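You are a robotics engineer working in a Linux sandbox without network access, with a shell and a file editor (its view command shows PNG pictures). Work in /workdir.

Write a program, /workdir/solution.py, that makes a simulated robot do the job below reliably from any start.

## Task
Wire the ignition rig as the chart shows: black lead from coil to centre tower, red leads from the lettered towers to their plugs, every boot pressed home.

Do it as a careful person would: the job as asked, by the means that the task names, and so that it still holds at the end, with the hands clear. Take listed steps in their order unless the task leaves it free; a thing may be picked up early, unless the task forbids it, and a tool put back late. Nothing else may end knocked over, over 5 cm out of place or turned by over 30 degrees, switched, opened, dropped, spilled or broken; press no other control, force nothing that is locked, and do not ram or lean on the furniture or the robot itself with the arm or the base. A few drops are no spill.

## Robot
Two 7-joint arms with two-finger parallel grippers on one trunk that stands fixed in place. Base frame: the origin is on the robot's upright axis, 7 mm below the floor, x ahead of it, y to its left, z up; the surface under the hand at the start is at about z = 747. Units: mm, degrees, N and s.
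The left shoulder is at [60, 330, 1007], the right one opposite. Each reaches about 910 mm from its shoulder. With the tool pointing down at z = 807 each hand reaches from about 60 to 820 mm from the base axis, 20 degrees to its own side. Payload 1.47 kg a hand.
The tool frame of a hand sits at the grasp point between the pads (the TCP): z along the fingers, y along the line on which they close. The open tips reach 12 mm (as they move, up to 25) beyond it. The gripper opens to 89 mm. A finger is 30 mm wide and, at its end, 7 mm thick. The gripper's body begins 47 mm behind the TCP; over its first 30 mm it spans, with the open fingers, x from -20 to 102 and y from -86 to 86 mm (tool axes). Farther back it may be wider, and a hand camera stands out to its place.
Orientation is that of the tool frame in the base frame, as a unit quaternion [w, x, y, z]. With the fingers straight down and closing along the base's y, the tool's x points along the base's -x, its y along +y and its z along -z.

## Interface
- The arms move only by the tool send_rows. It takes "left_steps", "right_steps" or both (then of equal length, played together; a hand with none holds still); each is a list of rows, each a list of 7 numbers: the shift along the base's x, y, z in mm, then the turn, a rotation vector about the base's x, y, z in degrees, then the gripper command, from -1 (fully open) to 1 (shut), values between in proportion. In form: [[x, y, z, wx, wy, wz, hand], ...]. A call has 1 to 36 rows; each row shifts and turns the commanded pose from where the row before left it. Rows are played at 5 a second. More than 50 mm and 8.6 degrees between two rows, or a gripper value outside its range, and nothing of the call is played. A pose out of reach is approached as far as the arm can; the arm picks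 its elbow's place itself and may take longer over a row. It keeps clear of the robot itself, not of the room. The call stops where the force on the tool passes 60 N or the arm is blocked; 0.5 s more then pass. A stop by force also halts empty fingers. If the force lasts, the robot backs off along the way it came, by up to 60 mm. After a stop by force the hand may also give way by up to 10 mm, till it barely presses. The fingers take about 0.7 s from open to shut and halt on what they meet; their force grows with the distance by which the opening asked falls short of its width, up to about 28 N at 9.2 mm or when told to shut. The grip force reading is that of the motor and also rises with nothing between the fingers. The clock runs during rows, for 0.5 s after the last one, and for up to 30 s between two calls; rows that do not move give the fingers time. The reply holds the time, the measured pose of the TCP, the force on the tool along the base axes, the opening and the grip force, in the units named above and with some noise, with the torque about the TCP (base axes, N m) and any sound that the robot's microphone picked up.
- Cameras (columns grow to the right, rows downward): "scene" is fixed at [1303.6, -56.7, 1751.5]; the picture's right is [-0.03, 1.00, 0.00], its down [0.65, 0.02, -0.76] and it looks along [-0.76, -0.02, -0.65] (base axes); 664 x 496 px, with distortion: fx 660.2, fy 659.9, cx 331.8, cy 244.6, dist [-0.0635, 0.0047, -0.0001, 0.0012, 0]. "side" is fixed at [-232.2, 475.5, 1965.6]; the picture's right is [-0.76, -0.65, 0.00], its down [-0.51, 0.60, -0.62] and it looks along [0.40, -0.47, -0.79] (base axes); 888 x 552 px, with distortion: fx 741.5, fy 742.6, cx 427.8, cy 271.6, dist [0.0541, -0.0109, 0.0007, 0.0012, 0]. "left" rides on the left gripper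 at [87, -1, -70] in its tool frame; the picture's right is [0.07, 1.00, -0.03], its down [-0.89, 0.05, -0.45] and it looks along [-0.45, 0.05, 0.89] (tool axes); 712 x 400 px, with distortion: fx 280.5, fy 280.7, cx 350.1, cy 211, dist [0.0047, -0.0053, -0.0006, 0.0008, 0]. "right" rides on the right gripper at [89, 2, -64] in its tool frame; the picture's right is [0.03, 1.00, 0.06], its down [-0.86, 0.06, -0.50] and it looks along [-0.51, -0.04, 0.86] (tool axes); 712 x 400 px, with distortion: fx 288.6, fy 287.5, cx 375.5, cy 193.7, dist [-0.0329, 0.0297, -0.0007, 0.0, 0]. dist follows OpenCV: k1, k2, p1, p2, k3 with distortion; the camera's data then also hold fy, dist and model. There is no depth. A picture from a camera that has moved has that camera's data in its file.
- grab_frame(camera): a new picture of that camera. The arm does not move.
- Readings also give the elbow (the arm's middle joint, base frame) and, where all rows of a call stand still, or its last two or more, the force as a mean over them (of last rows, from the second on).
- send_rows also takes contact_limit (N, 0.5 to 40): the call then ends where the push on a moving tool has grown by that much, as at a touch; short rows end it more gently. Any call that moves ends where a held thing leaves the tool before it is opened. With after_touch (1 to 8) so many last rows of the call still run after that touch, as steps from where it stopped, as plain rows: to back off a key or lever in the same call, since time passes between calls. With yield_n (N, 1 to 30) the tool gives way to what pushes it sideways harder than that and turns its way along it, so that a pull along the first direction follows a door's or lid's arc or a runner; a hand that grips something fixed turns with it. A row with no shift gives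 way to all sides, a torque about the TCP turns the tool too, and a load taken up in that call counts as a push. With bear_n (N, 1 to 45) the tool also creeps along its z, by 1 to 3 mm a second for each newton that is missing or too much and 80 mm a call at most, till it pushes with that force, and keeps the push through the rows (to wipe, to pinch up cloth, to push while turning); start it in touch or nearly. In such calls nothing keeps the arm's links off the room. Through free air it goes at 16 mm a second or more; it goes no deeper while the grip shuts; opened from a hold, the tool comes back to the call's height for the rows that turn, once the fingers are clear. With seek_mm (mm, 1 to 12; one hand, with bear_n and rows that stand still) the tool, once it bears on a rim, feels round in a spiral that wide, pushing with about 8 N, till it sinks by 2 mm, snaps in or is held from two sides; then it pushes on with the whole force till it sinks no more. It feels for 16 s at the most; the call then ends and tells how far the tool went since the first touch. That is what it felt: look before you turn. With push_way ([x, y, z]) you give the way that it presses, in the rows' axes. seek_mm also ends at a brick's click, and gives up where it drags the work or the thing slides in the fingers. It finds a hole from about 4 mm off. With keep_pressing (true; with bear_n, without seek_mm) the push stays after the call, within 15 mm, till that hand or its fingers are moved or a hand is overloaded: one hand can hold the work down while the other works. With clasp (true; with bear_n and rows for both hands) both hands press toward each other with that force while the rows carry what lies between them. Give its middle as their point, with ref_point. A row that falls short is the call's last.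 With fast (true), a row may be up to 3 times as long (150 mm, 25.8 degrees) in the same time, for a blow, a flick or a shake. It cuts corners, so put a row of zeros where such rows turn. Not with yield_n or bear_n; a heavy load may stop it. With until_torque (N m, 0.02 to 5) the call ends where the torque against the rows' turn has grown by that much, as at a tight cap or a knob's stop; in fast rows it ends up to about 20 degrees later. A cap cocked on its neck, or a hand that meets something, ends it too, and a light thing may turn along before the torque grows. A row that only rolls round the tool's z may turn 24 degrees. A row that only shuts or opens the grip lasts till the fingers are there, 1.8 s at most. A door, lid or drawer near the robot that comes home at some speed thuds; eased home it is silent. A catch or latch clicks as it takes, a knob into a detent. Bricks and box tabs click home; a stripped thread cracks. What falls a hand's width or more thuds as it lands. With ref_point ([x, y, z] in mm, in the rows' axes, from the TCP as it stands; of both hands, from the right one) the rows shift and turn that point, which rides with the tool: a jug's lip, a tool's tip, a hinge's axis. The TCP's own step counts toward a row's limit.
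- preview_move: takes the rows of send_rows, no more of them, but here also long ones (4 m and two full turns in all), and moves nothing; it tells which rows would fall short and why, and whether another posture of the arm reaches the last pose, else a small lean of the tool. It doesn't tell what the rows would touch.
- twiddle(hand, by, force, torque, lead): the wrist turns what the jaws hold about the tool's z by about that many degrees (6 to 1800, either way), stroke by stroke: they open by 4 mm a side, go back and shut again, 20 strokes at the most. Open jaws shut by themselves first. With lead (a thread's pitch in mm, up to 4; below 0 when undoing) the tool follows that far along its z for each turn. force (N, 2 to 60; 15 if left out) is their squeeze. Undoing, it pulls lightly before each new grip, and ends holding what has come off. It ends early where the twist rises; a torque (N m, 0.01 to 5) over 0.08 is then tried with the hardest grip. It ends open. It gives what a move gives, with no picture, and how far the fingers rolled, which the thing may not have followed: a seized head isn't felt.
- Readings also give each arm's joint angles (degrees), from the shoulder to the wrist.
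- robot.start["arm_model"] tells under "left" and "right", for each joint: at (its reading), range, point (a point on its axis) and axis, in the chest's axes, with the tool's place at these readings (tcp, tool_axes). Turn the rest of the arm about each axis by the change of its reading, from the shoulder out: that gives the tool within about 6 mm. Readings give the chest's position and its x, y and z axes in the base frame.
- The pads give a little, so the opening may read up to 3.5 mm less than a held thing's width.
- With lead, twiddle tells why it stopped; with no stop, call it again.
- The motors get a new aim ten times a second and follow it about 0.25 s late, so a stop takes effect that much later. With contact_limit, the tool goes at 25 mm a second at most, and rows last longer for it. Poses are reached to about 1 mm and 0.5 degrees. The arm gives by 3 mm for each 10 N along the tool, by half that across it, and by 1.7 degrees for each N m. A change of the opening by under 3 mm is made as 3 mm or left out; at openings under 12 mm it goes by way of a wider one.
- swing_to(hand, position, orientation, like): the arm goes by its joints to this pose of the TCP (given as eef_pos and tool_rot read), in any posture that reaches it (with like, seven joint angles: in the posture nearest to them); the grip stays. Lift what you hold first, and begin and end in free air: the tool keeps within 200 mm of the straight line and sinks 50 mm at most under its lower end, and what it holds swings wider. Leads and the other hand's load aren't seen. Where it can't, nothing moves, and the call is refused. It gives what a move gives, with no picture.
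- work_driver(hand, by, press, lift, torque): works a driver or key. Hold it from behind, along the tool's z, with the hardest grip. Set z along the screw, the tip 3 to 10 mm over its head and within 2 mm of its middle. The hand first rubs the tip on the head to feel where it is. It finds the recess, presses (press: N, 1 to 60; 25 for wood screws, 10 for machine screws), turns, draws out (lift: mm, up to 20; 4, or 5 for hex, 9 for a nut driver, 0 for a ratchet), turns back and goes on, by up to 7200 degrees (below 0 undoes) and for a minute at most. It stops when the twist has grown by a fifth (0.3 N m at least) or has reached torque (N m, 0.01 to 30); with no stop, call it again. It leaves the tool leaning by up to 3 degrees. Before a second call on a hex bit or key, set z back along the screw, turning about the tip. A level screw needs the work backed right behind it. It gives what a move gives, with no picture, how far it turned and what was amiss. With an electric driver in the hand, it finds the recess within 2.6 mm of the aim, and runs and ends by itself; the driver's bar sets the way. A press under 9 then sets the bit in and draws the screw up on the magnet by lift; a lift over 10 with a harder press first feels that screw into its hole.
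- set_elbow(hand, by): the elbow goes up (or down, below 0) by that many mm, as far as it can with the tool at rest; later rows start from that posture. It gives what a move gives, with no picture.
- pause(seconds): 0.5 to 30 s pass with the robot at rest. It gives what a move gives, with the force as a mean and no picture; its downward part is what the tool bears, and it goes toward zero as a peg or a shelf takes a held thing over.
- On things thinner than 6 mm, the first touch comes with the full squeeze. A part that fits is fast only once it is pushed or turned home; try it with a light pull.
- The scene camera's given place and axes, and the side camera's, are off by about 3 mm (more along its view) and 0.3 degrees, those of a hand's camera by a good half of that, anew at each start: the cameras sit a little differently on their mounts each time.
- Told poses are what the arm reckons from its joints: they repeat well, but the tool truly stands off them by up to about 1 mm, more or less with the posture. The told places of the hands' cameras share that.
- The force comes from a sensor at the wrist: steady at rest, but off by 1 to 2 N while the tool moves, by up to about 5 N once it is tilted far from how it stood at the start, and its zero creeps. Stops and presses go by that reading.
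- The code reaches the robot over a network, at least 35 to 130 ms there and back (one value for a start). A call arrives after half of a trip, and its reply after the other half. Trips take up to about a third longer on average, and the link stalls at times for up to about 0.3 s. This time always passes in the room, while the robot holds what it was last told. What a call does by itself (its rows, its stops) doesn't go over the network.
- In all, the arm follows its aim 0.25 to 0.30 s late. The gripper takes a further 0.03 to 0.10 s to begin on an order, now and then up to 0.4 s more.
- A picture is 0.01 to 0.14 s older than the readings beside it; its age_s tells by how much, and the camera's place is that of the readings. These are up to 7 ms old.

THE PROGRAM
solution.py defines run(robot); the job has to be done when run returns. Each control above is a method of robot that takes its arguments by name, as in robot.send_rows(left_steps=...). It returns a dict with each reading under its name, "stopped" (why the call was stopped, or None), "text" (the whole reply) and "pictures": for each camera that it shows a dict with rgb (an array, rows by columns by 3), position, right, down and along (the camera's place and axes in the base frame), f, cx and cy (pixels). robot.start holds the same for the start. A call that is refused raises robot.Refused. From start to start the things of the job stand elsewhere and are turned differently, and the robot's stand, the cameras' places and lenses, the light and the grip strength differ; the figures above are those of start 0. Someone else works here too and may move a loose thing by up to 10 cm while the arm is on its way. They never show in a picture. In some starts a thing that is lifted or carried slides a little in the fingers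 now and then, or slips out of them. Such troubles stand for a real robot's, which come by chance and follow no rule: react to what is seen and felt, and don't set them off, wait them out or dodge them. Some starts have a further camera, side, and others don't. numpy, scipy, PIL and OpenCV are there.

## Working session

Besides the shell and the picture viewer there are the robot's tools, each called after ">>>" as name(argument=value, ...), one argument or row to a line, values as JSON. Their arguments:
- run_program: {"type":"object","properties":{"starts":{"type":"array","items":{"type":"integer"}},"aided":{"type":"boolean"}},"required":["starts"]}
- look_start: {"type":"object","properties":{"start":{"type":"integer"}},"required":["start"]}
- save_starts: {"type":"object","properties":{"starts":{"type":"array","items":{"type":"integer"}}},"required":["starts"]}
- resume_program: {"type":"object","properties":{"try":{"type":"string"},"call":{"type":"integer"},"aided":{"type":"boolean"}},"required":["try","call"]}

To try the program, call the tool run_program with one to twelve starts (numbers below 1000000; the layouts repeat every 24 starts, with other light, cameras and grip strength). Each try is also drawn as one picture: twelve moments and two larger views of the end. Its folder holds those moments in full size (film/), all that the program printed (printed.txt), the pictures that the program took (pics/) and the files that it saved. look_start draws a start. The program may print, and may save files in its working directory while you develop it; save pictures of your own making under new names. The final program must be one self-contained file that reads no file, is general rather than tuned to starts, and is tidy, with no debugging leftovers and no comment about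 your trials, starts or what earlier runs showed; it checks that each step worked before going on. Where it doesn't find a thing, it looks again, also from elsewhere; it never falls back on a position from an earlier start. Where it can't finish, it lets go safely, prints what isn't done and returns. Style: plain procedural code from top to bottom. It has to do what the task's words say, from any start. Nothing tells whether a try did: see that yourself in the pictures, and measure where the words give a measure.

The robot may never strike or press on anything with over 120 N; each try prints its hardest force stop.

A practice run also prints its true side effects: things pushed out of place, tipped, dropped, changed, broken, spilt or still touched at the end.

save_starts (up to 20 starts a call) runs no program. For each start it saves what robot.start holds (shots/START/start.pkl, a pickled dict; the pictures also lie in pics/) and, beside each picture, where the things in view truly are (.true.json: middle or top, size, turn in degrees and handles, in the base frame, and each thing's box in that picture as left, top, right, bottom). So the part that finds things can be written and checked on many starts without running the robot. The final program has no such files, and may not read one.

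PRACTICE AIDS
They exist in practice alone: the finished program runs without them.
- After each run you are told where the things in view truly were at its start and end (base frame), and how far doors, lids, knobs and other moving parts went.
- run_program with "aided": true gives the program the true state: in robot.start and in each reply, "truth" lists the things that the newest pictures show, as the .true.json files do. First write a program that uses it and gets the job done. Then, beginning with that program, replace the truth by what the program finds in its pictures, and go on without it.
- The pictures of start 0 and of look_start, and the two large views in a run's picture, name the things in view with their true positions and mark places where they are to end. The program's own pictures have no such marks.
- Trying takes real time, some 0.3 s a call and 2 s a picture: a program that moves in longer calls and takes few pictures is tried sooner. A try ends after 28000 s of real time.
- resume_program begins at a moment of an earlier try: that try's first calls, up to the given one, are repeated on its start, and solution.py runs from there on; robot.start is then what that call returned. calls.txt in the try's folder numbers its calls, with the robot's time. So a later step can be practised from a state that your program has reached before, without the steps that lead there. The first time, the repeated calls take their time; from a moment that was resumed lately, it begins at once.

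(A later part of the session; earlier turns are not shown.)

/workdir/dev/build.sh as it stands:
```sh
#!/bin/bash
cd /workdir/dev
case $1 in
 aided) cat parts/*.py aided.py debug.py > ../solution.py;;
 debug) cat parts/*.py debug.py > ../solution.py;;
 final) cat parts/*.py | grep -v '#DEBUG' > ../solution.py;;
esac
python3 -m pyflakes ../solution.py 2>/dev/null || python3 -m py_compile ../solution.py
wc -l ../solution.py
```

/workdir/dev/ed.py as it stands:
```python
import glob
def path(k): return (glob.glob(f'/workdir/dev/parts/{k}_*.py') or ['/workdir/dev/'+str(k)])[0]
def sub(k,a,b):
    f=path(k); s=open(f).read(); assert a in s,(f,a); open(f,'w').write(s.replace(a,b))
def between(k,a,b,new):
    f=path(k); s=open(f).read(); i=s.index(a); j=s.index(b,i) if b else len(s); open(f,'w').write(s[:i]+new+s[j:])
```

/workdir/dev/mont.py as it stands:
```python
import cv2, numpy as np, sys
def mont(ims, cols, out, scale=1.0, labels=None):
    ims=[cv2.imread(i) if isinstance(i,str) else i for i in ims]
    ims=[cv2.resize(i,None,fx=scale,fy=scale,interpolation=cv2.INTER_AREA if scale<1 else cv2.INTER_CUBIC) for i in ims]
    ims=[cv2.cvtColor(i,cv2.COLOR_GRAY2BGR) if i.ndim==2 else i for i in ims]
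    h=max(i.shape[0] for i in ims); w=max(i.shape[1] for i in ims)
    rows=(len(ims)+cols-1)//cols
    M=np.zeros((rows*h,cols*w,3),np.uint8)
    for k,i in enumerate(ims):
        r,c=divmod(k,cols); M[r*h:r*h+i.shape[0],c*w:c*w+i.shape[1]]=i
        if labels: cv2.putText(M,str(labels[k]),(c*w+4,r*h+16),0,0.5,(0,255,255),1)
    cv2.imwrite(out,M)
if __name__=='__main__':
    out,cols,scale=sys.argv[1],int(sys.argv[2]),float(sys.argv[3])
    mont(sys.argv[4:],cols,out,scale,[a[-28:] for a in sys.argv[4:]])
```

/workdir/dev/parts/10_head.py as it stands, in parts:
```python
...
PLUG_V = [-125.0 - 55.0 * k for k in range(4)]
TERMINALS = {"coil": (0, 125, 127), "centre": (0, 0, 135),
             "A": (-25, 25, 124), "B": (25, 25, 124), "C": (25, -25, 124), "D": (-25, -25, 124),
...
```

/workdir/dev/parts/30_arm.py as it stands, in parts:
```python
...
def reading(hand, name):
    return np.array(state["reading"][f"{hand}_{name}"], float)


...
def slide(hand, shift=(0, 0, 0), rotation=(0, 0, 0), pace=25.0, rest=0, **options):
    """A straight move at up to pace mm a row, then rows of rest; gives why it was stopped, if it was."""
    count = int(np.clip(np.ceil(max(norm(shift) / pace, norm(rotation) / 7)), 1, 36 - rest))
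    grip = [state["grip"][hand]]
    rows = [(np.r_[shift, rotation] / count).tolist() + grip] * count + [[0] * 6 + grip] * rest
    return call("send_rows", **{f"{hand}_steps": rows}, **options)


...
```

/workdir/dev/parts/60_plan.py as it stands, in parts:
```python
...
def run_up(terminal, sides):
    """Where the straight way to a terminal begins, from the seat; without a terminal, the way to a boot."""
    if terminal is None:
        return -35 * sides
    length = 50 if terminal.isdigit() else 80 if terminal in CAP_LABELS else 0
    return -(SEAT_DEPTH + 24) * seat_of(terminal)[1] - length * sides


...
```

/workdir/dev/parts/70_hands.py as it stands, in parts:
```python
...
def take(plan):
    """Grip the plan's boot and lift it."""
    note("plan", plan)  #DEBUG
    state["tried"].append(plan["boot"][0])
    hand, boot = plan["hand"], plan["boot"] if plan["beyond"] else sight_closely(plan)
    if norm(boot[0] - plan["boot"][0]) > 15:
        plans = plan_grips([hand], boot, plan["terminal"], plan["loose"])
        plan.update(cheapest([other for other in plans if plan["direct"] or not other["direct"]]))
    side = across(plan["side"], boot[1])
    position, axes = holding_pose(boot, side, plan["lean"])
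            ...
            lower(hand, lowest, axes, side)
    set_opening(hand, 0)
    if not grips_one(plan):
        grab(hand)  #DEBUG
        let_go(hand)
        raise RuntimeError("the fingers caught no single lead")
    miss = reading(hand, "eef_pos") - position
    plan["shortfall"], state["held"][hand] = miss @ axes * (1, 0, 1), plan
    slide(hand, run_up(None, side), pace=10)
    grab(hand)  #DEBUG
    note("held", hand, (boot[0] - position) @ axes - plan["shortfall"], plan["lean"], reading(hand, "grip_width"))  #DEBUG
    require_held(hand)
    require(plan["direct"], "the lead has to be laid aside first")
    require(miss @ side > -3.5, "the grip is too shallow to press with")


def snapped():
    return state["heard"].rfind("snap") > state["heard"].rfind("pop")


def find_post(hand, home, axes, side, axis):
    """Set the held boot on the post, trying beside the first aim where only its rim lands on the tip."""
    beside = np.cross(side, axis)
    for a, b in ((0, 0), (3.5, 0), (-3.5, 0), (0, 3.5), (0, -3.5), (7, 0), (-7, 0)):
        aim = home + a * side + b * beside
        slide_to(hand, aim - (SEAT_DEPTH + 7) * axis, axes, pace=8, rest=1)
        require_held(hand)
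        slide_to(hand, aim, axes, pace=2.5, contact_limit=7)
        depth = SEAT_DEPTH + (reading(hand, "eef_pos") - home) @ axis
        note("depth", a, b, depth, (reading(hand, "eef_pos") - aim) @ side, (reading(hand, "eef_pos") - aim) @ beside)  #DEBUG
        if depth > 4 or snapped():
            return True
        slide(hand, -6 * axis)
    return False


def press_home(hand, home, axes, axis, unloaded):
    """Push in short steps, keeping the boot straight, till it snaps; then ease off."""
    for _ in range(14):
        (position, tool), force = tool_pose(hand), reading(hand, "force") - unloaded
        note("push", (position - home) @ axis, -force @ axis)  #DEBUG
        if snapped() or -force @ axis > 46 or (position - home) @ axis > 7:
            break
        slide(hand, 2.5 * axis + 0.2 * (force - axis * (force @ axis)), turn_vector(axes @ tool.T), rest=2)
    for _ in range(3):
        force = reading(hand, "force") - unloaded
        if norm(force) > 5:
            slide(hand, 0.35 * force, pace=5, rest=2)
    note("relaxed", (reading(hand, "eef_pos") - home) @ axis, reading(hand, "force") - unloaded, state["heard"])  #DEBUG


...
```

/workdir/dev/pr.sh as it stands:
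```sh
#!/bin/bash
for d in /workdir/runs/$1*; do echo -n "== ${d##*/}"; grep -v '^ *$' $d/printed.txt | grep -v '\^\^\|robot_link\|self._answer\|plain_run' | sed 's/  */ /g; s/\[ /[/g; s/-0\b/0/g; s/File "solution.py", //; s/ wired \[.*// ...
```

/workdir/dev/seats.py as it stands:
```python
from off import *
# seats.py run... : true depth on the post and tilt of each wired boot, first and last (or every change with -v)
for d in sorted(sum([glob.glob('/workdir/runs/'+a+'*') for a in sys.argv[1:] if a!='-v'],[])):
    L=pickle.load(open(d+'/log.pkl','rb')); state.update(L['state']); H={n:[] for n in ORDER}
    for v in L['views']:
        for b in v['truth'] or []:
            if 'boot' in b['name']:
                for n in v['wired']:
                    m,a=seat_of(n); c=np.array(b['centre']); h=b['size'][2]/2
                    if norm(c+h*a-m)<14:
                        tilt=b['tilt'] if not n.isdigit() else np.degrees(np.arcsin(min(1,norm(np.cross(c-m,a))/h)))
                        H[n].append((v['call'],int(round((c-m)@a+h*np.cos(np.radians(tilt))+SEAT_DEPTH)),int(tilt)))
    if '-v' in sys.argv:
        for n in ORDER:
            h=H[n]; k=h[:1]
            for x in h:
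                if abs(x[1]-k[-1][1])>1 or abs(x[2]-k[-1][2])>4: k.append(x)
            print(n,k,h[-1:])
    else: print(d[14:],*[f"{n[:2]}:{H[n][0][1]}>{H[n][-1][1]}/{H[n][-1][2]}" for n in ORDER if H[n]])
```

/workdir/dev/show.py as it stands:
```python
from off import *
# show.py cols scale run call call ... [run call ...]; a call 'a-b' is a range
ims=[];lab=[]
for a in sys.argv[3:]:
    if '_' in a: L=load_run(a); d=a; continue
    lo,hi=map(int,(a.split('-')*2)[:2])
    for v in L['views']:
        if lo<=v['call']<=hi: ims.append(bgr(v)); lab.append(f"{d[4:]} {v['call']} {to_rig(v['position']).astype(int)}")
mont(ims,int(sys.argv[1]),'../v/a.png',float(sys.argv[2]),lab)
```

```bash
cd /workdir/dev && grep -E '^(2[3-8]|6[0-9]|70) ' ../runs/014_start120/moves.txt | cut -c1-135; python3 show.py 4 0.53 014_start120 11 26 48-49 63 75-84
```

```text
23 t=596.1 send_rows left [ 13.9  -6.7 -31.4  -0.   -0.2  -0. ] {'contact_limit': 12} -> [288.8, -115.8, 848.8] F[0.2, 0.7, 0.3] w36.4 
24 t=597.4 send_rows left [0. 0. 0. 0. 0. 0.] {} -> [288.7, -115.8, 848.8] F[0.2, 0.5, 0.4] w6.5 q[  61   19   -1  111    6   57 -148] 
25 t=598.8 send_rows left [-13.8   6.5  31.5   0.    0.    0. ] {} -> [272.8, -109.4, 873.8] F[1.9, -5.5, -13.0] w6.5 q[  62   15    0 
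27 t=601.5 send_rows left [16.9 -7.9 50.4  0.   0.   0. ] {} -> [291.0, -117.2, 931.5] F[0.4, 0.4, 0.3] w0.0 q[  60   13    0  104    5
28 t=603.1 swing_to left [  42.3   31.4   29.1   83.8  -18.2   93.4 -159.7] {} -> [303.3, -109.5, 922.7] F[0.2, 0.6, 0.8] w0.0 q[  41  
60 t=655.2 send_rows left [ 17.1  -5.2 -30.1   0.1   0.   -0.1] {'contact_limit': 12} -> [232.0, -148.8, 801.3] F[-0.1, 0.4, 0.3] w26.9
61 t=656.5 send_rows left [0. 0. 0. 0. 0. 0.] {} -> [232.2, -149.0, 801.4] F[0.2, 0.2, 0.5] w6.5 q[  62   22    6  115    2   44 -129] 
62 t=657.9 send_rows left [-16.9   5.   30.3   0.    0.    0. ] {} -> [224.9, -146.0, 834.1] F[15.0, -7.8, -2.4] w6.5 q[  63   17    7 
64 t=661.4 send_rows left [ 33.6 -10.  101.5   0.    0.    0. ] {} -> [252.8, -152.6, 928.8] F[7.8, -4.4, -6.3] w6.5 q[  59   13    7  
65 t=663.5 swing_to left [  23.1   52.3   63.5   73.7  -41.3  112.7 -166.6] {} -> [333.7, -83.6, 914.9] F[1.2, -1.6, 0.0] w6.5 q[  23  
66 t=665.4 swing_to left [  24.1   61.    59.3   76.4  -45.1  105.6 -167. ] {} -> [333.6, -83.0, 816.4] F[0.2, 1.9, 1.7] w6.5 q[  25   
67 t=667.9 send_rows left [  0.5  -0.7 -40.4  -0.1   0.1   0. ] {'contact_limit': 5} -> [334.4, -84.1, 782.2] F[0.9, 1.2, 2.7] w6.5 q[ 
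68 t=669.1 send_rows left [0. 0. 0. 0. 0. 0.] {} -> [334.4, -84.1, 782.1] F[0.8, 0.5, 1.2] w40.5 q[  25   62   55   77  -45  101 -168] 
69 t=671.0 send_rows left [  4.9 -16.4  64.6   0.    0.    0. ] {} -> [339.1, -100.9, 846.6] F[1.0, 0.5, 1.1] w40.5 q[  29   59   56   
70 t=672.9 swing_to left [  29.    42.8   62.6   57.5  -38.   121.8 -166.8] {} -> [337.5, -98.8, 1053.7] F[0.3, 0.4, 0.9] w40.5 q[  28 Traceback (most recent call last):
  File "/workdir/dev/show.py", line 5, in <module>
    if '_' in a: L=load_run(a); d=a; continue
                   ~~~~~~~~^^^
  File "/workdir/dev/off.py", line 13, in load_run
    assert len(files)==len(L['views']),(len(files),len(L['views']))
           ^^^^^^^^^^^^^^^^^^^^^^^^^^^
AssertionError: (62, 61)
```

View /workdir/v/a.png

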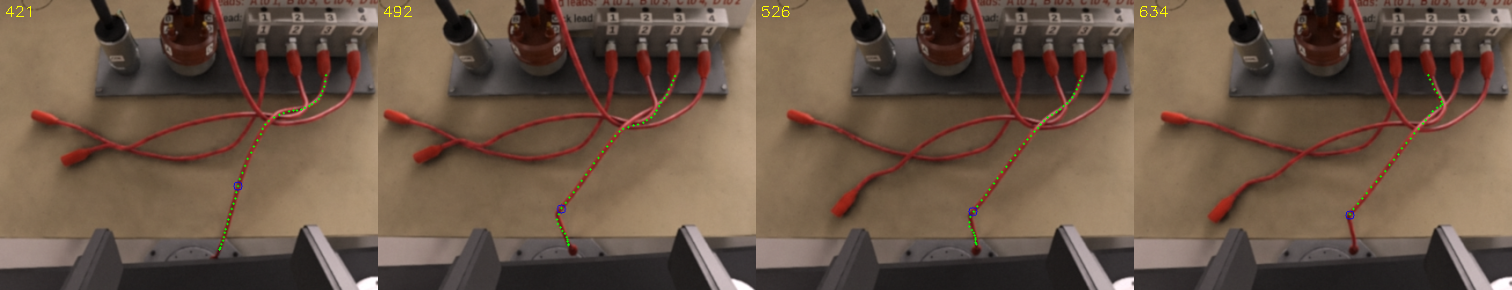

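```bash
cd /workdir/dev && python3 - <<'E'
from ed import *
sub('off.py',"[2:]\n","[-len(L['views']):]\n")
sub(70,'''    slide(hand, run_up(None, side), pace=10)
''','''    slide(hand, run_up(None, side) - (30 if plan["beyond"] else 12) * boot[1], pace=10)
''')
sub(70,'"""Grip the plan\'s boot and lift it."""','"""Grip the plan\'s boot and lift it, a little backwards so that the cable stays slack."""')
sub(70,'if depth > 4 or snapped():','if depth > 2.5 or snapped():')
sub(10,'"coil": (0, 125, 127), "centre": (0, 0, 135)','"coil": (0, 125, 128), "centre": (0, 0, 136)')
sub(70,'till it snaps; then ease off.','till it snaps and meets its stop; then ease off.')
sub(70,'''    for _ in range(3):
        force = reading(hand, "force") - unloaded
''','''    if snapped():
        slide(hand, 6 * axis, pace=3, rest=2)
    for _ in range(4):
        force = reading(hand, "force") - unloaded
''')
E
./build.sh debug
```

```text
1410 ../solution.py
```

>>> run_program(
  starts=[250,251,253,254,257,259,260,261,262],
  aided=true,
)

```text
start 250: the program ran to its end; ended at 932 s after 648 calls; force stops 0; side effects: none; picture: runs/017_start250/film.png
truly, at the start (base frame, mm): black ignition lead middle [466.0, 172.0, 751.0]; black lead boot middle [413.0, 304.0, 755.0], turned 46.0 degrees; black lead boot middle [475.0, 23.0, 755.0], turned 4.0 degrees; red ignition lead middle [290.0, -161.0, 751.0]; red lead boot middle [288.0, 94.0, 755.0], turned 6.0 degrees; red lead boot middle [303.0, -415.0, 755.0], turned 11.0 degrees; red ignition lead middle [316.0, -8.0, 751.0]; red lead boot middle [279.0, 245.0, 755.0], turned 8.0 degrees; red lead boot middle [348.0, -262.0, 755.0], turned 7.0 degrees; red ignition lead middle [379.0, -97.0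, 751.0]; red lead boot middle [312.0, 141.0, 755.0], turned 14.0 degrees; red lead boot middle [394.0, -347.0, 755.0], turned -1.0 degrees; red ignition lead middle [412.0, 15.0, 751.0]; red lead boot middle [345.0, 258.0, 755.0], turned 25.0 degrees; red lead boot middle [420.0, -238.0, 755.0], turned -2.0 degrees
truly, at the end (base frame, mm): black ignition lead middle [567.0, 106.0, 962.0]; black lead boot middle [552.0, 171.0, 881.0], turned -37.0 degrees; black lead boot middle [566.0, 46.0, 889.0], turned -135.0 degrees; red ignition lead middle [505.0, -114.0, 892.0]; red lead boot middle [593.0, 24.0, 877.0], turned 116.0 degrees; red lead boot middle [565.0, -245.0, 797.0], turned 92.0 degrees; red ignition lead middle [510.0, -62.0, 883.0]; red lead boot middle [587.0, 74.0, 877.0], turned 3.0 degrees; red lead boot middle [559.0, -190.0, 796.0], turned 96.0 degrees; red ignition lead middle [481.0, -33.0, 907.0]; red lead boot middle [539.0, 68.0, 877.0], turned -24.0 degrees; red lead boot middle [546.0, -82.0, 796.0], turned 102.0 degrees; red ignition lead middle [462.0, -73.0, 874.0]; red lead boot middle [544.0, 19.0, 877.0], turned 9.0 degrees; red lead boot middle [552.0, -136.0, 795.0], turned 106.0 degrees

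start 251: the program ran to its end; ended at 807 s after 591 calls; force stops 0; side effects: none; picture: runs/017_start251/film.png
truly, at the start (base frame, mm): black ignition lead middle [506.0, 138.0, 757.0]; black lead boot middle [529.0, 286.0, 758.0], turned -8.0 degrees; black lead boot middle [458.0, -4.0, 760.0], turned -29.0 degrees; red ignition lead middle [287.0, -59.0, 754.0]; red lead boot middle [289.0, 193.0, 758.0], turned -15.0 degrees; red lead boot middle [352.0, -305.0, 758.0], turned 22.0 degrees; red ignition lead middle [393.0, 95.0, 754.0]; red lead boot middle [421.0, 351.0, 758.0], turned -7.0 degrees; red lead boot middle [359.0, -160.0, 758.0], turned -7.0 degrees; red ignition lead middle [410.0, -189.0, 755.0]; red lead boot middle [371.0, 65.0, 760.0], turned 1.0 degrees; red lead boot middle [448.0, -444.0, 758.0], turned 11.0 degrees; red ignition lead middle [491.0, 2.0, 754.0]; red lead boot middle [465.0, 258.0, 758.0], turned 5.0 degrees; red lead boot middle [512.0, -254.0, 758.0], turned 5.0 degrees; wiring chart middle [821.0, -131.0, 875.0], turned -93.0 degrees
truly, at the end (base frame, mm): black ignition lead middle [608.0, 111.0, 969.0]; black lead boot middle [593.0, 176.0, 887.0], turned -48.0 degrees; black lead boot middle [599.0, 50.0, 896.0], turned -95.0 degrees; red ignition lead middle [522.0, -104.0, 899.0]; red lead boot middle [623.0, 26.0, 883.0], turned 89.0 degrees; red lead boot middle [572.0, -239.0, 801.0], turned 81.0 degrees; red ignition lead middle [495.0, -62.0, 907.0]; red lead boot middle [574.0, 26.0, 883.0], turned 35.0 degrees; red lead boot middle [568.0, -130.0, 800.0], turned 91.0 degrees; red ignition lead middle [527.0, -57.0, 872.0]; red lead boot middle [622.0, 77.0,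 883.0], turned -90.0 degrees; red lead boot middle [570.0, -185.0, 800.0], turned 92.0 degrees; red ignition lead middle [489.0, -12.0, 903.0]; red lead boot middle [572.0, 75.0, 883.0], turned -14.0 degrees; red lead boot middle [566.0, -75.0, 800.0], turned 93.0 degrees

start 253: the program ran to its end; ended at 673 s after 458 calls; force stops 0; side effects: ig red1 lead b on the floor; picture: runs/017_start253/film.png
truly, at the start (base frame, mm): black ignition lead middle [494.0, 128.0, 751.0]; black lead boot middle [502.0, 279.0, 755.0], turned -7.0 degrees; black lead boot middle [473.0, -21.0, 755.0], turned -14.0 degrees; red ignition lead middle [318.0, -101.0, 750.0]; red lead boot middle [327.0, 154.0, 755.0], turned 4.0 degrees; red lead boot middle [301.0, -357.0, 755.0], turned -3.0 degrees; red ignition lead middle [368.0, 54.0, 755.0]; red lead boot middle [408.0, 291.0, 756.0], turned -150.0 degrees; red lead boot middle [221.0, -145.0, 754.0], turned -53.0 degrees; red ignition lead middle [368.0, -52.0, 750.0]; red lead boot middle [401.0, 203.0, 755.0], turned -8.0 degrees; red lead boot middle [335.0, -308.0, 755.0], turned -7.0 degrees; red ignition lead middle [470.0, -39.0, 753.0]; red lead boot middle [531.0, 210.0, 756.0], turned 172.0 degrees; red lead boot middle [465.0, -292.0, 755.0], turned 9.0 degrees; wiring chart middle [749.0, -341.0, 888.0], turned -109.0 degrees
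truly, at the end (base frame, mm): black ignition lead middle [595.0, 82.0, 968.0]; black lead boot middle [599.0, 144.0, 884.0], turned -47.0 degrees; black lead boot middle [584.0, 20.0, 892.0], turned -86.0 degrees; red ignition lead middle [361.0, -2.0, 762.0]; red lead boot middle [325.0, 235.0, 755.0], turned -6.0 degrees; red lead boot middle [524.0, -153.0, 796.0], turned 86.0 degrees; red ignition lead middle [219.0, 210.0, 35.0]; red lead boot middle [9.0, 161.0, 57.0], turned -101.0 degrees; red lead boot middle [338.0, 409.0, 16.0], turned 117.0 degrees; red ignition lead middle [379.0, 44.0, 762.0]; red lead boot middle [404.0, 267.0, 756.0], turned -33.0 degrees; red lead boot middle [531.0, -99.0, 796.0], turned 84.0 degrees; red ignition lead middle [436.0, -30.0, 762.0]; red lead boot middle [521.0, 195.0, 756.0], turned 137.0 degrees; red lead boot middle [518.0, -208.0, 796.0], turned 83.0 degrees

start 254: the program ran to its end; ended at 773 s after 569 calls; force stops 0; side effects: none; picture: runs/017_start254/film.png
truly, at the start (base frame, mm): black ignition lead middle [483.0, 75.0, 753.0]; black lead boot middle [506.0, 222.0, 752.0], turned -8.0 degrees; black lead boot middle [436.0, -66.0, 752.0], turned 161.0 degrees; red ignition lead middle [359.0, 64.0, 751.0]; red lead boot middle [369.0, 318.0, 752.0], turned 1.0 degrees; red lead boot middle [312.0, -185.0, 752.0], turned -16.0 degrees; red ignition lead middle [361.0, -10.0, 749.0]; red lead boot middle [339.0, 244.0, 752.0], turned 4.0 degrees; red lead boot middle [378.0, -264.0, 752.0], turned 4.0 degrees; red ignition lead middle [485.0, 68.0, 749.0]; red lead boot middle [471.0, 322.0, 752.0], turned 3.0 degrees; red lead boot middle [494.0, -187.0, 752.0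], turned 3.0 degrees; red ignition lead middle [461.0, -12.0, 748.0]; red lead boot middle [406.0, 231.0, 752.0], turned 25.0 degrees; red lead boot middle [429.0, -258.0, 753.0], turned -19.0 degrees
truly, at the end (base frame, mm): black ignition lead middle [634.0, 94.0, 958.0]; black lead boot middle [624.0, 158.0, 878.0], turned 0.0 degrees; black lead boot middle [624.0, 33.0, 886.0], turned -136.0 degrees; red ignition lead middle [540.0, -116.0, 890.0]; red lead boot middle [647.0, 8.0, 875.0], turned 99.0 degrees; red lead boot middle [588.0, -255.0, 796.0], turned 76.0 degrees; red ignition lead middle [554.0, -68.0, 884.0]; red lead boot middle [648.0, 58.0, 874.0], turned -1.0 degrees; red lead boot middle [589.0, -201.0, 795.0], turned 86.0 degrees; red ignition lead middle [513.0, -25.0, 897.0]; red lead boot middle [599.0, 58.0, 874.0], turned -17.0 degrees; red lead boot middle [589.0, -91.0, 794.0], turned 90.0 degrees; red ignition lead middle [517.0, -83.0, 899.0]; red lead boot middle [598.0, 9.0, 874.0], turned 17.0 degrees; red lead boot middle [589.0, -146.0, 794.0], turned 90.0 degrees

start 257: the program ran to its end; ended at 749 s after 546 calls; force stops 0; side effects: none; picture: runs/017_start257/film.png
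truly, at the start (base frame, mm): black ignition lead middle [437.0, -6.0, 750.0]; black lead boot middle [410.0, 144.0, 752.0], turned -1.0 degrees; black lead boot middle [455.0, -157.0, 751.0], turned 7.0 degrees; red ignition lead middle [301.0, -19.0, 746.0]; red lead boot middle [291.0, 236.0, 751.0], turned 7.0 degrees; red lead boot middle [255.0, -269.0, 751.0], turned -18.0 degrees; red ignition lead middle [330.0, -10.0, 746.0]; red lead boot middle [332.0, 247.0, 751.0], turned -6.0 degrees; red lead boot middle [331.0, -267.0, 751.0], turned -2.0 degrees; red ignition lead middle [362.0, -94.0, 746.0]; red lead boot middle [355.0, 163.0, 751.0], turned 1.0 degrees; red lead boot middle [363.0, -351.0, 751.0], turned 1.0 degrees; red ignition lead middle [432.0, -24.0, 746.0]; red lead boot middle [415.0, 233.0, 751.0], turned 4.0 degrees; red lead boot middle [451.0, -281.0, 751.0], turned 6.0 degrees; wiring chart middle [782.0, -206.0, 869.0], turned -76.0 degrees
truly, at the end (base frame, mm): black ignition lead middle [555.0, 105.0, 962.0]; black lead boot middle [546.0, 169.0, 879.0], turned -48.0 degrees; black lead boot middle [547.0, 43.0, 888.0], turned -89.0 degrees; red ignition lead middle [464.0, -109.0, 890.0]; red lead boot middle [570.0, 18.0, 875.0], turned 90.0 degrees; red lead boot middle [511.0, -245.0, 793.0], turned 82.0 degrees; red ignition lead middle [475.0, -57.0, 878.0]; red lead boot middle [570.0, 69.0, 875.0], turned -3.0 degrees; red lead boot middle [511.0, -191.0, 792.0], turned 90.0 degrees; red ignition lead middle [432.0, -62.0, 890.0]; red lead boot middle [522.0, 19.0, 875.0], turned 6.0 degrees; red lead boot middle [510.0, -136.0, 792.0], turned 92.0 degrees; red ignition lead middle [435.0, -17.0, 896.0];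 red lead boot middle [522.0, 68.0, 875.0], turned -22.0 degrees; red lead boot middle [510.0, -81.0, 792.0], turned 91.0 degrees

start 259: the program ran to its end; ended at 897 s after 648 calls; force stops 0; side effects: none; picture: runs/017_start259/film.png
truly, at the start (base frame, mm): black ignition lead middle [493.0, 199.0, 739.0]; black lead boot middle [516.0, 343.0, 743.0], turned -27.0 degrees; black lead boot middle [510.0, 50.0, 743.0], turned 12.0 degrees; red ignition lead middle [312.0, -1.0, 738.0]; red lead boot middle [338.0, 254.0, 743.0], turned -6.0 degrees; red lead boot middle [281.0, -255.0, 743.0], turned -6.0 degrees; red ignition lead middle [386.0, 136.0, 741.0]; red lead boot middle [429.0, 388.0, 743.0], turned -7.0 degrees; red lead boot middle [321.0, -111.0, 743.0], turned -17.0 degrees; red ignition lead middle [386.0, 28.0, 738.0]; red lead boot middle [370.0, 278.0, 743.0], turned 24.0 degrees; red lead boot middle [347.0, -223.0, 743.0], turned -10.0 degrees; red ignition lead middle [447.0, -76.0, 738.0]; red lead boot middle [460.0, 180.0, 743.0], turned 0.0 degrees; red lead boot middle [420.0, -330.0, 743.0], turned -6.0 degrees
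truly, at the end (base frame, mm): black ignition lead middle [630.0, 131.0, 950.0]; black lead boot middle [629.0, 195.0, 869.0], turned -44.0 degrees; black lead boot middle [615.0, 70.0, 877.0], turned -57.0 degrees; red ignition lead middle [518.0, -72.0, 880.0]; red lead boot middle [636.0, 43.0, 866.0], turned 80.0 degrees; red lead boot middle [547.0, -213.0, 784.0], turned 80.0 degrees; red ignition lead middle [533.0, -22.0, 870.0]; red lead boot middle [642.0, 93.0, 866.0], turned -15.0 degrees; red lead boot middle [553.0, -158.0, 784.0], turned 84.0 degrees; red ignition lead middle [487.0, -20.0, 872.0]; red lead boot middle [588.0, 49.0, 865.0], turned 16.0 degrees; red lead boot middle [560.0, -104.0, 784.0], turned 86.0 degrees; red ignition lead middle [500.0, 23.0, 887.0]; red lead boot middle [593.0, 98.0, 865.0], turned -30.0 degrees; red lead boot middle [566.0, -50.0, 784.0], turned 84.0 degrees

start 260: the program ran to its end; ended at 1107 s after 779 calls; force stops 1, the hardest at 78 N; side effects: none; picture: runs/017_start260/film.png
truly, at the start (base frame, mm): black ignition lead middle [600.0, -44.0, 747.0]; black lead boot middle [602.0, 104.0, 751.0], turned 6.0 degrees; black lead boot middle [601.0, -190.0, 751.0], turned 16.0 degrees; red ignition lead middle [517.0, -188.0, 748.0]; red lead boot middle [422.0, 50.0, 752.0], turned 12.0 degrees; red lead boot middle [568.0, -437.0, 751.0], turned 3.0 degrees; red ignition lead middle [453.0, -26.0, 746.0]; red lead boot middle [396.0, 225.0, 751.0], turned 12.0 degrees; red lead boot middle [504.0, -278.0, 751.0], turned 12.0 degrees; red ignition lead middle [486.0, -110.0, 750.0]; red lead boot middle [468.0, 145.0, 751.0], turned 8.0 degrees; red lead boot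 middle [490.0, -358.0, 751.0], turned 38.0 degrees; red ignition lead middle [545.0, -19.0, 746.0]; red lead boot middle [524.0, 236.0, 751.0], turned -2.0 degrees; red lead boot middle [611.0, -266.0, 751.0], turned 22.0 degrees
truly, at the end (base frame, mm): black ignition lead middle [697.0, 113.0, 961.0]; black lead boot middle [673.0, 172.0, 879.0], turned -34.0 degrees; black lead boot middle [697.0, 49.0, 888.0], turned -111.0 degrees; red ignition lead middle [594.0, -36.0, 901.0]; red lead boot middle [668.0, 69.0, 875.0], turned 20.0 degrees; red lead boot middle [681.0, -80.0, 794.0], turned 84.0 degrees; red ignition lead middle [640.0, -96.0, 843.0]; red lead boot middle [725.0, 29.0, 875.0], turned 96.0 degrees; red lead boot middle [714.0, -241.0, 791.0], turned 99.0 degrees; red ignition lead middle [661.0, -36.0, 901.0]; red lead boot middle [677.0, 20.0, 875.0], turned 78.0 degrees; red lead boot middle [694.0, -135.0, 792.0], turned 96.0 degrees; red ignition lead middle [645.0, -60.0, 849.0]; red lead boot middle [715.0, 78.0, 875.0], turned 10.0 degrees; red lead boot middle [704.0, -188.0, 791.0], turned 103.0 degrees

start 261: the program ran to its end; ended at 749 s after 514 calls; force stops 0; side effects: none; picture: runs/017_start261/film.png
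truly, at the start (base frame, mm): black ignition lead middle [482.0, 103.0, 743.0]; black lead boot middle [494.0, 244.0, 746.0], turned 2.0 degrees; black lead boot middle [474.0, -41.0, 746.0], turned -1.0 degrees; red ignition lead middle [248.0, -98.0, 742.0]; red lead boot middle [267.0, 156.0, 746.0], turned -5.0 degrees; red lead boot middle [224.0, -352.0, 746.0], turned -5.0 degrees; red ignition lead middle [380.0, 88.0, 742.0]; red lead boot middle [351.0, 338.0, 746.0], turned 16.0 degrees; red lead boot middle [353.0, -163.0, 746.0], turned -12.0 degrees; red ignition lead middle [468.0, 32.0, 754.0]; red lead boot middle [466.0, 283.0, 746.0], turned -9.0 degrees; red lead boot middle [526.0, -207.0, 800.0], turned 53.0 degrees; red ignition lead middle [398.0, -84.0, 742.0]; red lead boot middle [403.0, 170.0, 746.0], turned -1.0 degrees; red lead boot middle [389.0, -339.0, 746.0], turned 0.0 degrees; wiring chart middle [784.0, -244.0, 870.0], turned -82.0 degrees
truly, at the end (base frame, mm): black ignition lead middle [262.0, 114.0, 753.0]; black lead boot middle [237.0, -26.0, 747.0], turned 170.0 degrees; black lead boot middle [285.0, 256.0, 750.0], turned 149.0 degrees; red ignition lead middle [249.0, -98.0, 742.0]; red lead boot middle [267.0, 155.0, 746.0], turned -4.0 degrees; red lead boot middle [224.0, -352.0, 746.0], turned -5.0 degrees; red ignition lead middle [379.0, 88.0, 742.0]; red lead boot middle [351.0, 338.0, 746.0], turned 15.0 degrees; red lead boot middle [353.0, -163.0, 746.0], turned -12.0 degrees; red ignition lead middle [467.0, 32.0, 749.0]; red lead boot middle [466.0, 283.0, 746.0], turned -8.0 degrees; red lead boot middle [524.0, -204.0, 797.0], turned 62.0 degrees; red ignition lead middle [398.0, -84.0, 742.0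]; red lead boot middle [403.0, 170.0, 746.0], turned -2.0 degrees; red lead boot middle [389.0, -339.0, 746.0], turned 0.0 degrees

start 262: the program ran to its end; ended at 916 s after 649 calls; force stops 0; side effects: none; picture: runs/017_start262/film.png
truly, at the start (base frame, mm): black ignition lead middle [494.0, 135.0, 737.0]; black lead boot middle [481.0, 285.0, 741.0], turned 10.0 degrees; black lead boot middle [496.0, -16.0, 741.0], turned 5.0 degrees; red ignition lead middle [283.0, 63.0, 736.0]; red lead boot middle [301.0, 315.0, 741.0], turned -11.0 degrees; red lead boot middle [336.0, -185.0, 741.0], turned 24.0 degrees; red ignition lead middle [391.0, 148.0, 739.0]; red lead boot middle [445.0, 399.0, 741.0], turned 170.0 degrees; red lead boot middle [318.0, -98.0, 748.0], turned -21.0 degrees; red ignition lead middle [385.0, -70.0, 736.0]; red lead boot middle [344.0, 182.0, 741.0], turned 13.0 degrees; red lead boot middle [379.0, -325.0, 741.0], turned -7.0 degrees; red ignition lead middle [440.0, 52.0, 739.0]; red lead boot middle [339.0, 284.0, 742.0], turned 26.0 degrees; red lead boot middle [489.0, -199.0, 741.0], turned 8.0 degrees; wiring chart middle [803.0, -165.0, 856.0], turned -100.0 degrees
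truly, at the end (base frame, mm): black ignition lead middle [602.0, 199.0, 951.0]; black lead boot middle [589.0, 262.0, 869.0], turned -42.0 degrees; black lead boot middle [592.0, 137.0, 878.0], turned -89.0 degrees; red ignition lead middle [515.0, -17.0, 880.0]; red lead boot middle [616.0, 112.0, 865.0], turned 92.0 degrees; red lead boot middle [562.0, -153.0, 783.0], turned 86.0 degrees; red ignition lead middle [498.0, 32.0, 832.0]; red lead boot middle [568.0, 112.0, 865.0], turned 3.0 degrees; red lead boot middle [559.0, -44.0, 782.0], turned 91.0 degrees; red ignition lead middle [530.0, 40.0, 854.0]; red lead boot middle [616.0, 163.0, 865.0], turned 53.0 degrees; red lead boot middle [561.0, -98.0, 782.0], turned -91.0 degrees; red ignition lead middle [482.0, 74.0, 886.0]; red lead boot middle [567.0, 161.0, 865.0], turned -23.0 degrees; red lead boot middle [558.0, 11.0, 782.0], turned 92.0 degrees
```

```bash
cd /workdir/dev && ./pr.sh 017 x 260; python3 seats.py 017
```

```text
== 017_start250 rig [565 47 745 6] 0.69 106 chart [1 3 4 2] 85 bl 0.85 0.75 0.40 
73 coil l45 c1 [-135 291 8] s0.90 m3 e2 sh1 w16(-2,-2,0) bl 0.32 0.31 0.30 bl 0.73 0.34 0.31 
179 1 r85 c16 [-179 -289 7] s0.86 m3 e1 sh4 sh0 sh0 w16(0,0,-1) !! 203 swing_to right stopped (right hand): the held thing left the tool; the commanded pose Looking again: the right arm was stopped: stopped (right hand): the held thing left the tool; the comma
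479 B l45 c10 [-262 187 11] s0.64 m2 e2 sh6 sh-1 sh1 w17(-9,1,-2) w17(-9,-1,3) d13 20N@8 ! 
541 D l45 c7 [-179 250 11] s0.79 m1 e2 sh1 w17(-2,2,-5) REFUSED left [40 -16 -12 145 8 40 132] [53 -2 0 148 73 -21 130] [449 60 922] : it found no way there; nothing moved rows: None 2 [-14 -12 59 157 26 -13 176] w17(-2,-1,-1) d10 21N@2 ! 
593 A l45 c3 [-215 241 10] s0.86 m1 e2 sh0 w16(-1,0,-1) w16(-1,-1,0) d9 20N@1 !Every boot is home.
END clock 932.4 cpu 87
== 017_start251 rig [598 51 748 1] 0.54 82 chart [1 3 4 2] 86 bl 0.82 0.70 0.46 
97 centre r45 c1 [-218 -87 46] s0.85 m1 e2 sh-1 w18(1,2,-4) w18(1,-2,0) d8 12N@-1 ! w18(2,0,0) d3 7N@-3 ! 
413 B l45 c9 [-140 47 11] s0.87 m1 e1 sh0 w18(-2,-1,0) REFUSED left [40 -6 -9 138 -9 27 138] [35 0 0 146 45 -15 146] [527 112 925] : it found no way there; nothing moved rows: None 1 [-40 -2 72 149 22 -14 167] w18(-2,0,0) d10 12N@2 ! 
530 A l45 c2 [-106 276 11] s0.87 m1 e1 sh0 w19(-2,0,-2) w19(-1,-1,0) d9 16N@1 !Every boot is home.
END clock 807.4 cpu 75
== 017_start253 rig [583 21 744 -7] 0.65 100 chart [1 3 4 2] 85 bl 0.82 0.78 0.35 
95 centre r45 c1 [-176 -88 35] s0.92 m0 e1 sh0 w19(1,1,-2) w18(1,-3,6) d5 15N@-2 ! w19(1,0,-2) d3 18N@-2 ! 
213 2 r70 c24 [-228 -436 9] s0.87 m2 e1 sh0 w18(0,2,-4) !! 228 swing_to right stopped (right hand): the held thing left the tool; the commanded pose thudLooking again: the right arm was stopped: stopped (right hand): the held thing left the tool; the commanded
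249 2 r85 c20 [-173 -383 10] s0.88 m2 e1 sh0 w18(0,1,-2) !! 265 swing_to right thud, thud, thud w18(-1,-2,5) d9 12N@0 thud, thud, thud! 
294 3 r85 c17 [-76 -343 17] s0.88 m9 e2 sh1 w19(1,0,0)Looking again: the grip is too shallow to press with.
330 3 r85 c10 [-155 -352 10] s0.88 m2 e1 sh1 w18(0,0,-1) w18(-2,-1,0) d8 17N@0 !Looking again: no lead for it is in sight and in reach.
Looking again: no lead for it is in sight and in reach.
Looking again: no lead for it is in sight and in reach.
Looking again: no lead for it is in sight and in reach.
Looking again: no lead for it is in sight and in reach.
Looking again: no lead for it is in sight and in reach.
Looking again: no lead for it is in sight and in reach.
Giving up: no attempt worked.
Not done: 4, C, B, D, A.
END clock 673.0 cpu 92
== 017_start254 rig [623 33 743 0] 0.69 104 chart [1 3 4 2] 86 bl 0.71 0.67 0.37 
369 C r45 c7 [-253 134 10] s0.63 m3 e2 sh0 w17(1,0,5) w17(15,10,-3) d10 10N@0 ! 
466 D l45 c7 [-196 220 7] s0.87 m3 e1 sh4 sh0 sh1 w17(-1,0,-2) REFUSED left [35 -8 -8 138 6 35 125] [48 5 0 138 71 -18 128] [504 48 920] : it found no way there; nothing moved rows: None 1 [-64 -9 103 147 22 -13 176] w17(-1,-3,3) d11 8N@2 ! 
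521 A l45 c2 [-133 296 7] s0.86 m3 e1 sh1 w17(0,0,-2) w17(1,-2,0) d10 6N@1 !Every boot is home.
END clock 772.8 cpu 75
== 017_start257 rig [546 44 740 0] 0.6 89 chart [1 3 4 2] 86 bl 0.80 0.64 0.54 
395 B l45 c11 [-223 194 12] s0.85 m3 e2 sh7 sh0 sh1 w18(-2,-1,1) w18(-2,-3,4) d11 8N@2 ! 
450 D l45 c5 [-175 239 12] s0.87 m1 e2 sh0 w18(-1,0,-1) REFUSED left [38 -18 -9 149 7 36 130] [57 -3 0 150 75 -25 132] [428 58 916] : it found no way there; nothing moved rows: None 1 [-13 -16 63 159 33 -13 176] w18(-1,-1,0) d10 9N@1 ! 
497 A l45 c2 [-99 284 11] s0.85 m1 e1 sh0 w18(-1,0,-1) w18(-1,-3,4) d10 7N@0 !Every boot is home.
END clock 749.2 cpu 74
== 017_start259 rig [614 69 732 -6] 0.52 104 chart [1 3 4 2] 85 bl 0.81 0.77 0.42 
77 coil l45 c2 [-122 280 7] s0.83 m3 e1 sh0 w17(0,-1,-1) bl 0.35 0.33 0.24 bl 0.33 0.32 0.28 bl 0.81 0.42 0.35 
300 3 r85 c23 [-271 -236 8] s0.85 m2 e2 sh4 sh0 sh0 w17(-1,-1,0) w17(0,-1,0) d9 20N@0 ! 
470 B l55 c10 [-230 194 10] s0.87 m2 e2 sh4 sh0 sh-1 w17(-1,-1,0) w16(-1,-3,6) d7 21N@1 ! 
593 A l45 c2 [-177 284 8] s0.86 m2 e1 sh0 w18(-1,-1,-1) w17(-1,-2,2) d9 22N@1 !Every boot is home.
END clock 896.7 cpu 78
== 017_start260 rig [695 49 739 10] 0.61 93 chart [1 3 4 2] 82 bl 0.62 0.59 0.51 
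73 coil l68 c14 [-81 95 8] s0.75 m4 e2 sh1 w19(1,2,-9)Looking again: the grip is too shallow to press with.
 bl 0.77 0.69 0.47 
109 coil l45 c1 [-191 269 10] s0.81 m2 e3 sh0 w18(-1,-1,-2) bl 0.68 0.23 0.20 
210 1 r85 c21 [-217 -477 8] s0.72 m2 e5 sh0 w18(0,-3,3) w18(0,-3,2) d7 15N@-1 ! 
409 C r45 c5 [-297 124 11] s0.76 m3 e3 sh4 sh-1 sh2 w18(-4,-3,0) w18(-4,-2,0) d9 16N@3 ! 1>none 
476 B l45 c8 [-138 198 10] s0.86 m2 e2 sh0 w19(0,-1,-1) w19(-3,-2,2) d7 15N@1 ! 1>none 
529 D r45 c3 [-257 264 12] s0.86 m2 e1 sh2 w18(0,-2,-2) w18(12,26,3) d8 18N@0 ! 1>none 
587 A l70 c22 ASIDE289 [-280 -152 36] sh-1 w6(-228,110,-160)Looking again: the lead has to be laid aside first.
 !! 600 swing_to left stopped (left hand): the force on the tool passed its limit at 78 N (t Laying the lead down: the left arm was stopped: stopped (left hand): the force on the tool passed its limit at 78 N (the readings are from after the stop); the command
 seated B 0.58 1>none 
623 A r70 c23 ASIDE289 [-281 -113 39] sh0 w6(-215,143,-153)Looking again: the lead has to be laid aside first.
 1>none 
659 A r85 c22 ASIDE319 [-252 -91 59] sh0 w6(-209,83,-170)Looking again: the lead has to be laid aside first.
 1>none 
693 A l55 c23 ASIDE229 [-312 -58 17] sh-1 w6(201,96,-37)Looking again: the lead has to be laid aside first.
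 REFUSED left [-3 61 84 87 -68 119 -167] [-2 73 80 89 -76 116 -167] [459 36 810] : it found no way there; nothing moved rows: None 39 [-3 84 98 89 -88 132 -175]Laying the lead down: the left arm was stopped: it found no way.
728 A l45 c2 [-227 243 11] s0.85 m2 e1 sh0 w18(-1,-2,-1) w18(-2,-1,2) d9 16N@1 !Every boot is home.
END clock 1107.4 cpu 101
== 017_start261 rig [555 14 736 -4] 0.55 90 chart [1 3 4 2] 86 bl 0.75 0.45 0.44 
72 coil l55 c2 [-82 245 4] s0.73 m4 e2 sh0 w16(1,0,-3) bl 0.34 0.32 0.32 bl 0.39 0.37 0.33 bl 0.38 0.33 0.33 bl 0.51 0.46 0.43 bl 0.36 0.33 0.33Looking again: no lead for it is in sight and in reach.
 bl 0.72 0.66 0.50 
147 coil l45 c1 [-156 300 6] s0.66 m6 e10 sh1 w17(0,-8,2)Looking again: the grip is too shallow to press with.
 bl 0.73 0.67 0.55 
183 coil l45 c10 [-157 300 7] s0.68 m8 e12 sh1 w16(0,-12,8)Looking again: the grip is too shallow to press with.
 bl 0.74 0.67 0.50 
217 coil l45 c17 [-250 -13 9] s0.78 m2 e1 sh0 w16(0,-2,1) bl 0.49 0.33 0.30 bl 0.35 0.33 0.32 bl 0.38 0.33 0.32 bl 0.37 0.32 0.32 bl 0.33 0.33 0.32Looking again: no lead for it is in sight and in reach.
 REFUSED left [52 -16 0 148 -32 86 -165] [47 0 0 153 -34 65 -167] [283 248 807] : it found no way there; nothing moved rows: None 1 [138 -51 -89 148 -62 102 -175] bl 0.78 0.65 0.31 
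298 coil l45 c4 [-308 245 5] s0.86 m5 e3 sh0 w16(0,-1,0) bl 0.41 0.33 0.32 bl 0.34 0.33 0.32 bl 0.35 0.33 0.32 bl 0.36 0.32 0.32 bl 0.38 0.32 0.32Looking again: no lead for it is in sight and in reach.
 bl 0.79 0.59 0.57 
376 coil l45 c1 [-291 239 5] s0.78 m3 e1 sh0 w16(0,-3,1) bl 0.42 0.41 0.32 bl 0.37 0.34 0.34 bl 0.42 0.35 0.33 bl 0.37 0.33 0.32 bl 0.41 0.33 0.32Looking again: no lead for it is in sight and in reach.
 bl 0.79 0.66 0.49 
451 coil l45 c10 [-290 239 4] s0.77 m5 e1 sh0 w16(0,-1,-2) bl 0.51 0.33 0.31 bl 0.41 0.36 0.34 bl 0.33 0.33 0.33 bl 0.32 0.32 0.32 bl 0.40 0.34 0.32Looking again: no lead for it is in sight and in reach.
Giving up: no attempt worked.
Not done: coil, centre, 1, 2, 3, 4, C, B, D, A.
END clock 748.9 cpu 51
== 017_start262 rig [591 137 731 1] 0.53 96 chart [1 3 4 2] 87 bl 0.90 0.84 
97 centre r45 c1 [-202 -88 42] s0.92 m1 e2 sh-1 w18(1,1,-3) w18(1,-2,1) d4 19N@-1 ! w18(1,1,-2) d5 21N@-1 ! 
355 4 r85 c23 [-250 -337 11] s0.88 m4 e1 sh1 w18(-1,0,-2) w18(0,1,-3) d6 17N@0 ! 3>21 
407 C l45 c6 [-301 114 11] s0.88 m2 e2 sh7 sh0 sh1 w18(-2,0,0) w18(-1,0,0) d9 21N@2 ! 
470 B l55 c12 [-264 152 1] s0.68 m13 e2 sh3 sh2 sh-2 w19(-1,0,-2) w19(-1,-2,2) d8 19N@2 ! 
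536 D r45 c3 [-156 244 11] s0.87 m3 e2 sh1 w19(2,0,-2)F4 w19(2,-1,0) d5 18N@-1 ! 
595 A l45 c3 [-221 281 11] s0.87 m2 e1 sh0 w18(0,1,-1) w18(0,-1,2) d7 19N@2 !Every boot is home.
END clock 915.4 cpu 74
017_start250 co:14>14/3 ce:14>14/1 1:14>14/3 2:13>13/5 3:14>14/2 4:14>14/0 C:14>14/3 B:14>14/1 D:14>14/1 A:14>14/1
017_start251 co:14>14/0 ce:14>13/4 1:13>13/0 2:13>13/0 3:14>13/0 4:14>13/2 C:14>14/5 B:14>14/1 D:14>14/1 A:14>14/1
017_start253 co:13>13/2 ce:13>13/1 1:12>12/3 2:12>12/3 3:13>13/3
017_start254 co:16>16/2 ce:16>16/3 1:13>13/4 2:13>13/4 3:14>14/1 4:14>13/2 C:15>15/6 B:16>16/1 D:16>16/1 A:16>16/1
017_start257 co:14>14/1 ce:13>13/2 1:13>13/1 2:13>13/1 3:14>14/1 4:14>14/2 C:14>14/6 B:14>14/3 D:14>14/1 A:14>14/1
017_start259 co:14>14/1 ce:14>14/1 1:14>14/1 2:14>14/3 3:14>14/4 4:14>14/3 C:13>13/4 B:13>13/3 D:14>14/1 A:14>14/0
017_start260 co:13>13/1 ce:12>12/2 1:13>11/6 2:14>14/2 3:14>14/1 4:15>14/3 C:13>13/3 B:13>13/4 D:13>13/1 A:13>13/0
017_start261
017_start262 co:15>15/0 ce:14>14/1 1:13>13/3 2:13>13/3 3:14>14/2 4:14>14/0 C:15>15/5 B:15>15/1 D:15>15/1 A:15>15/0
```

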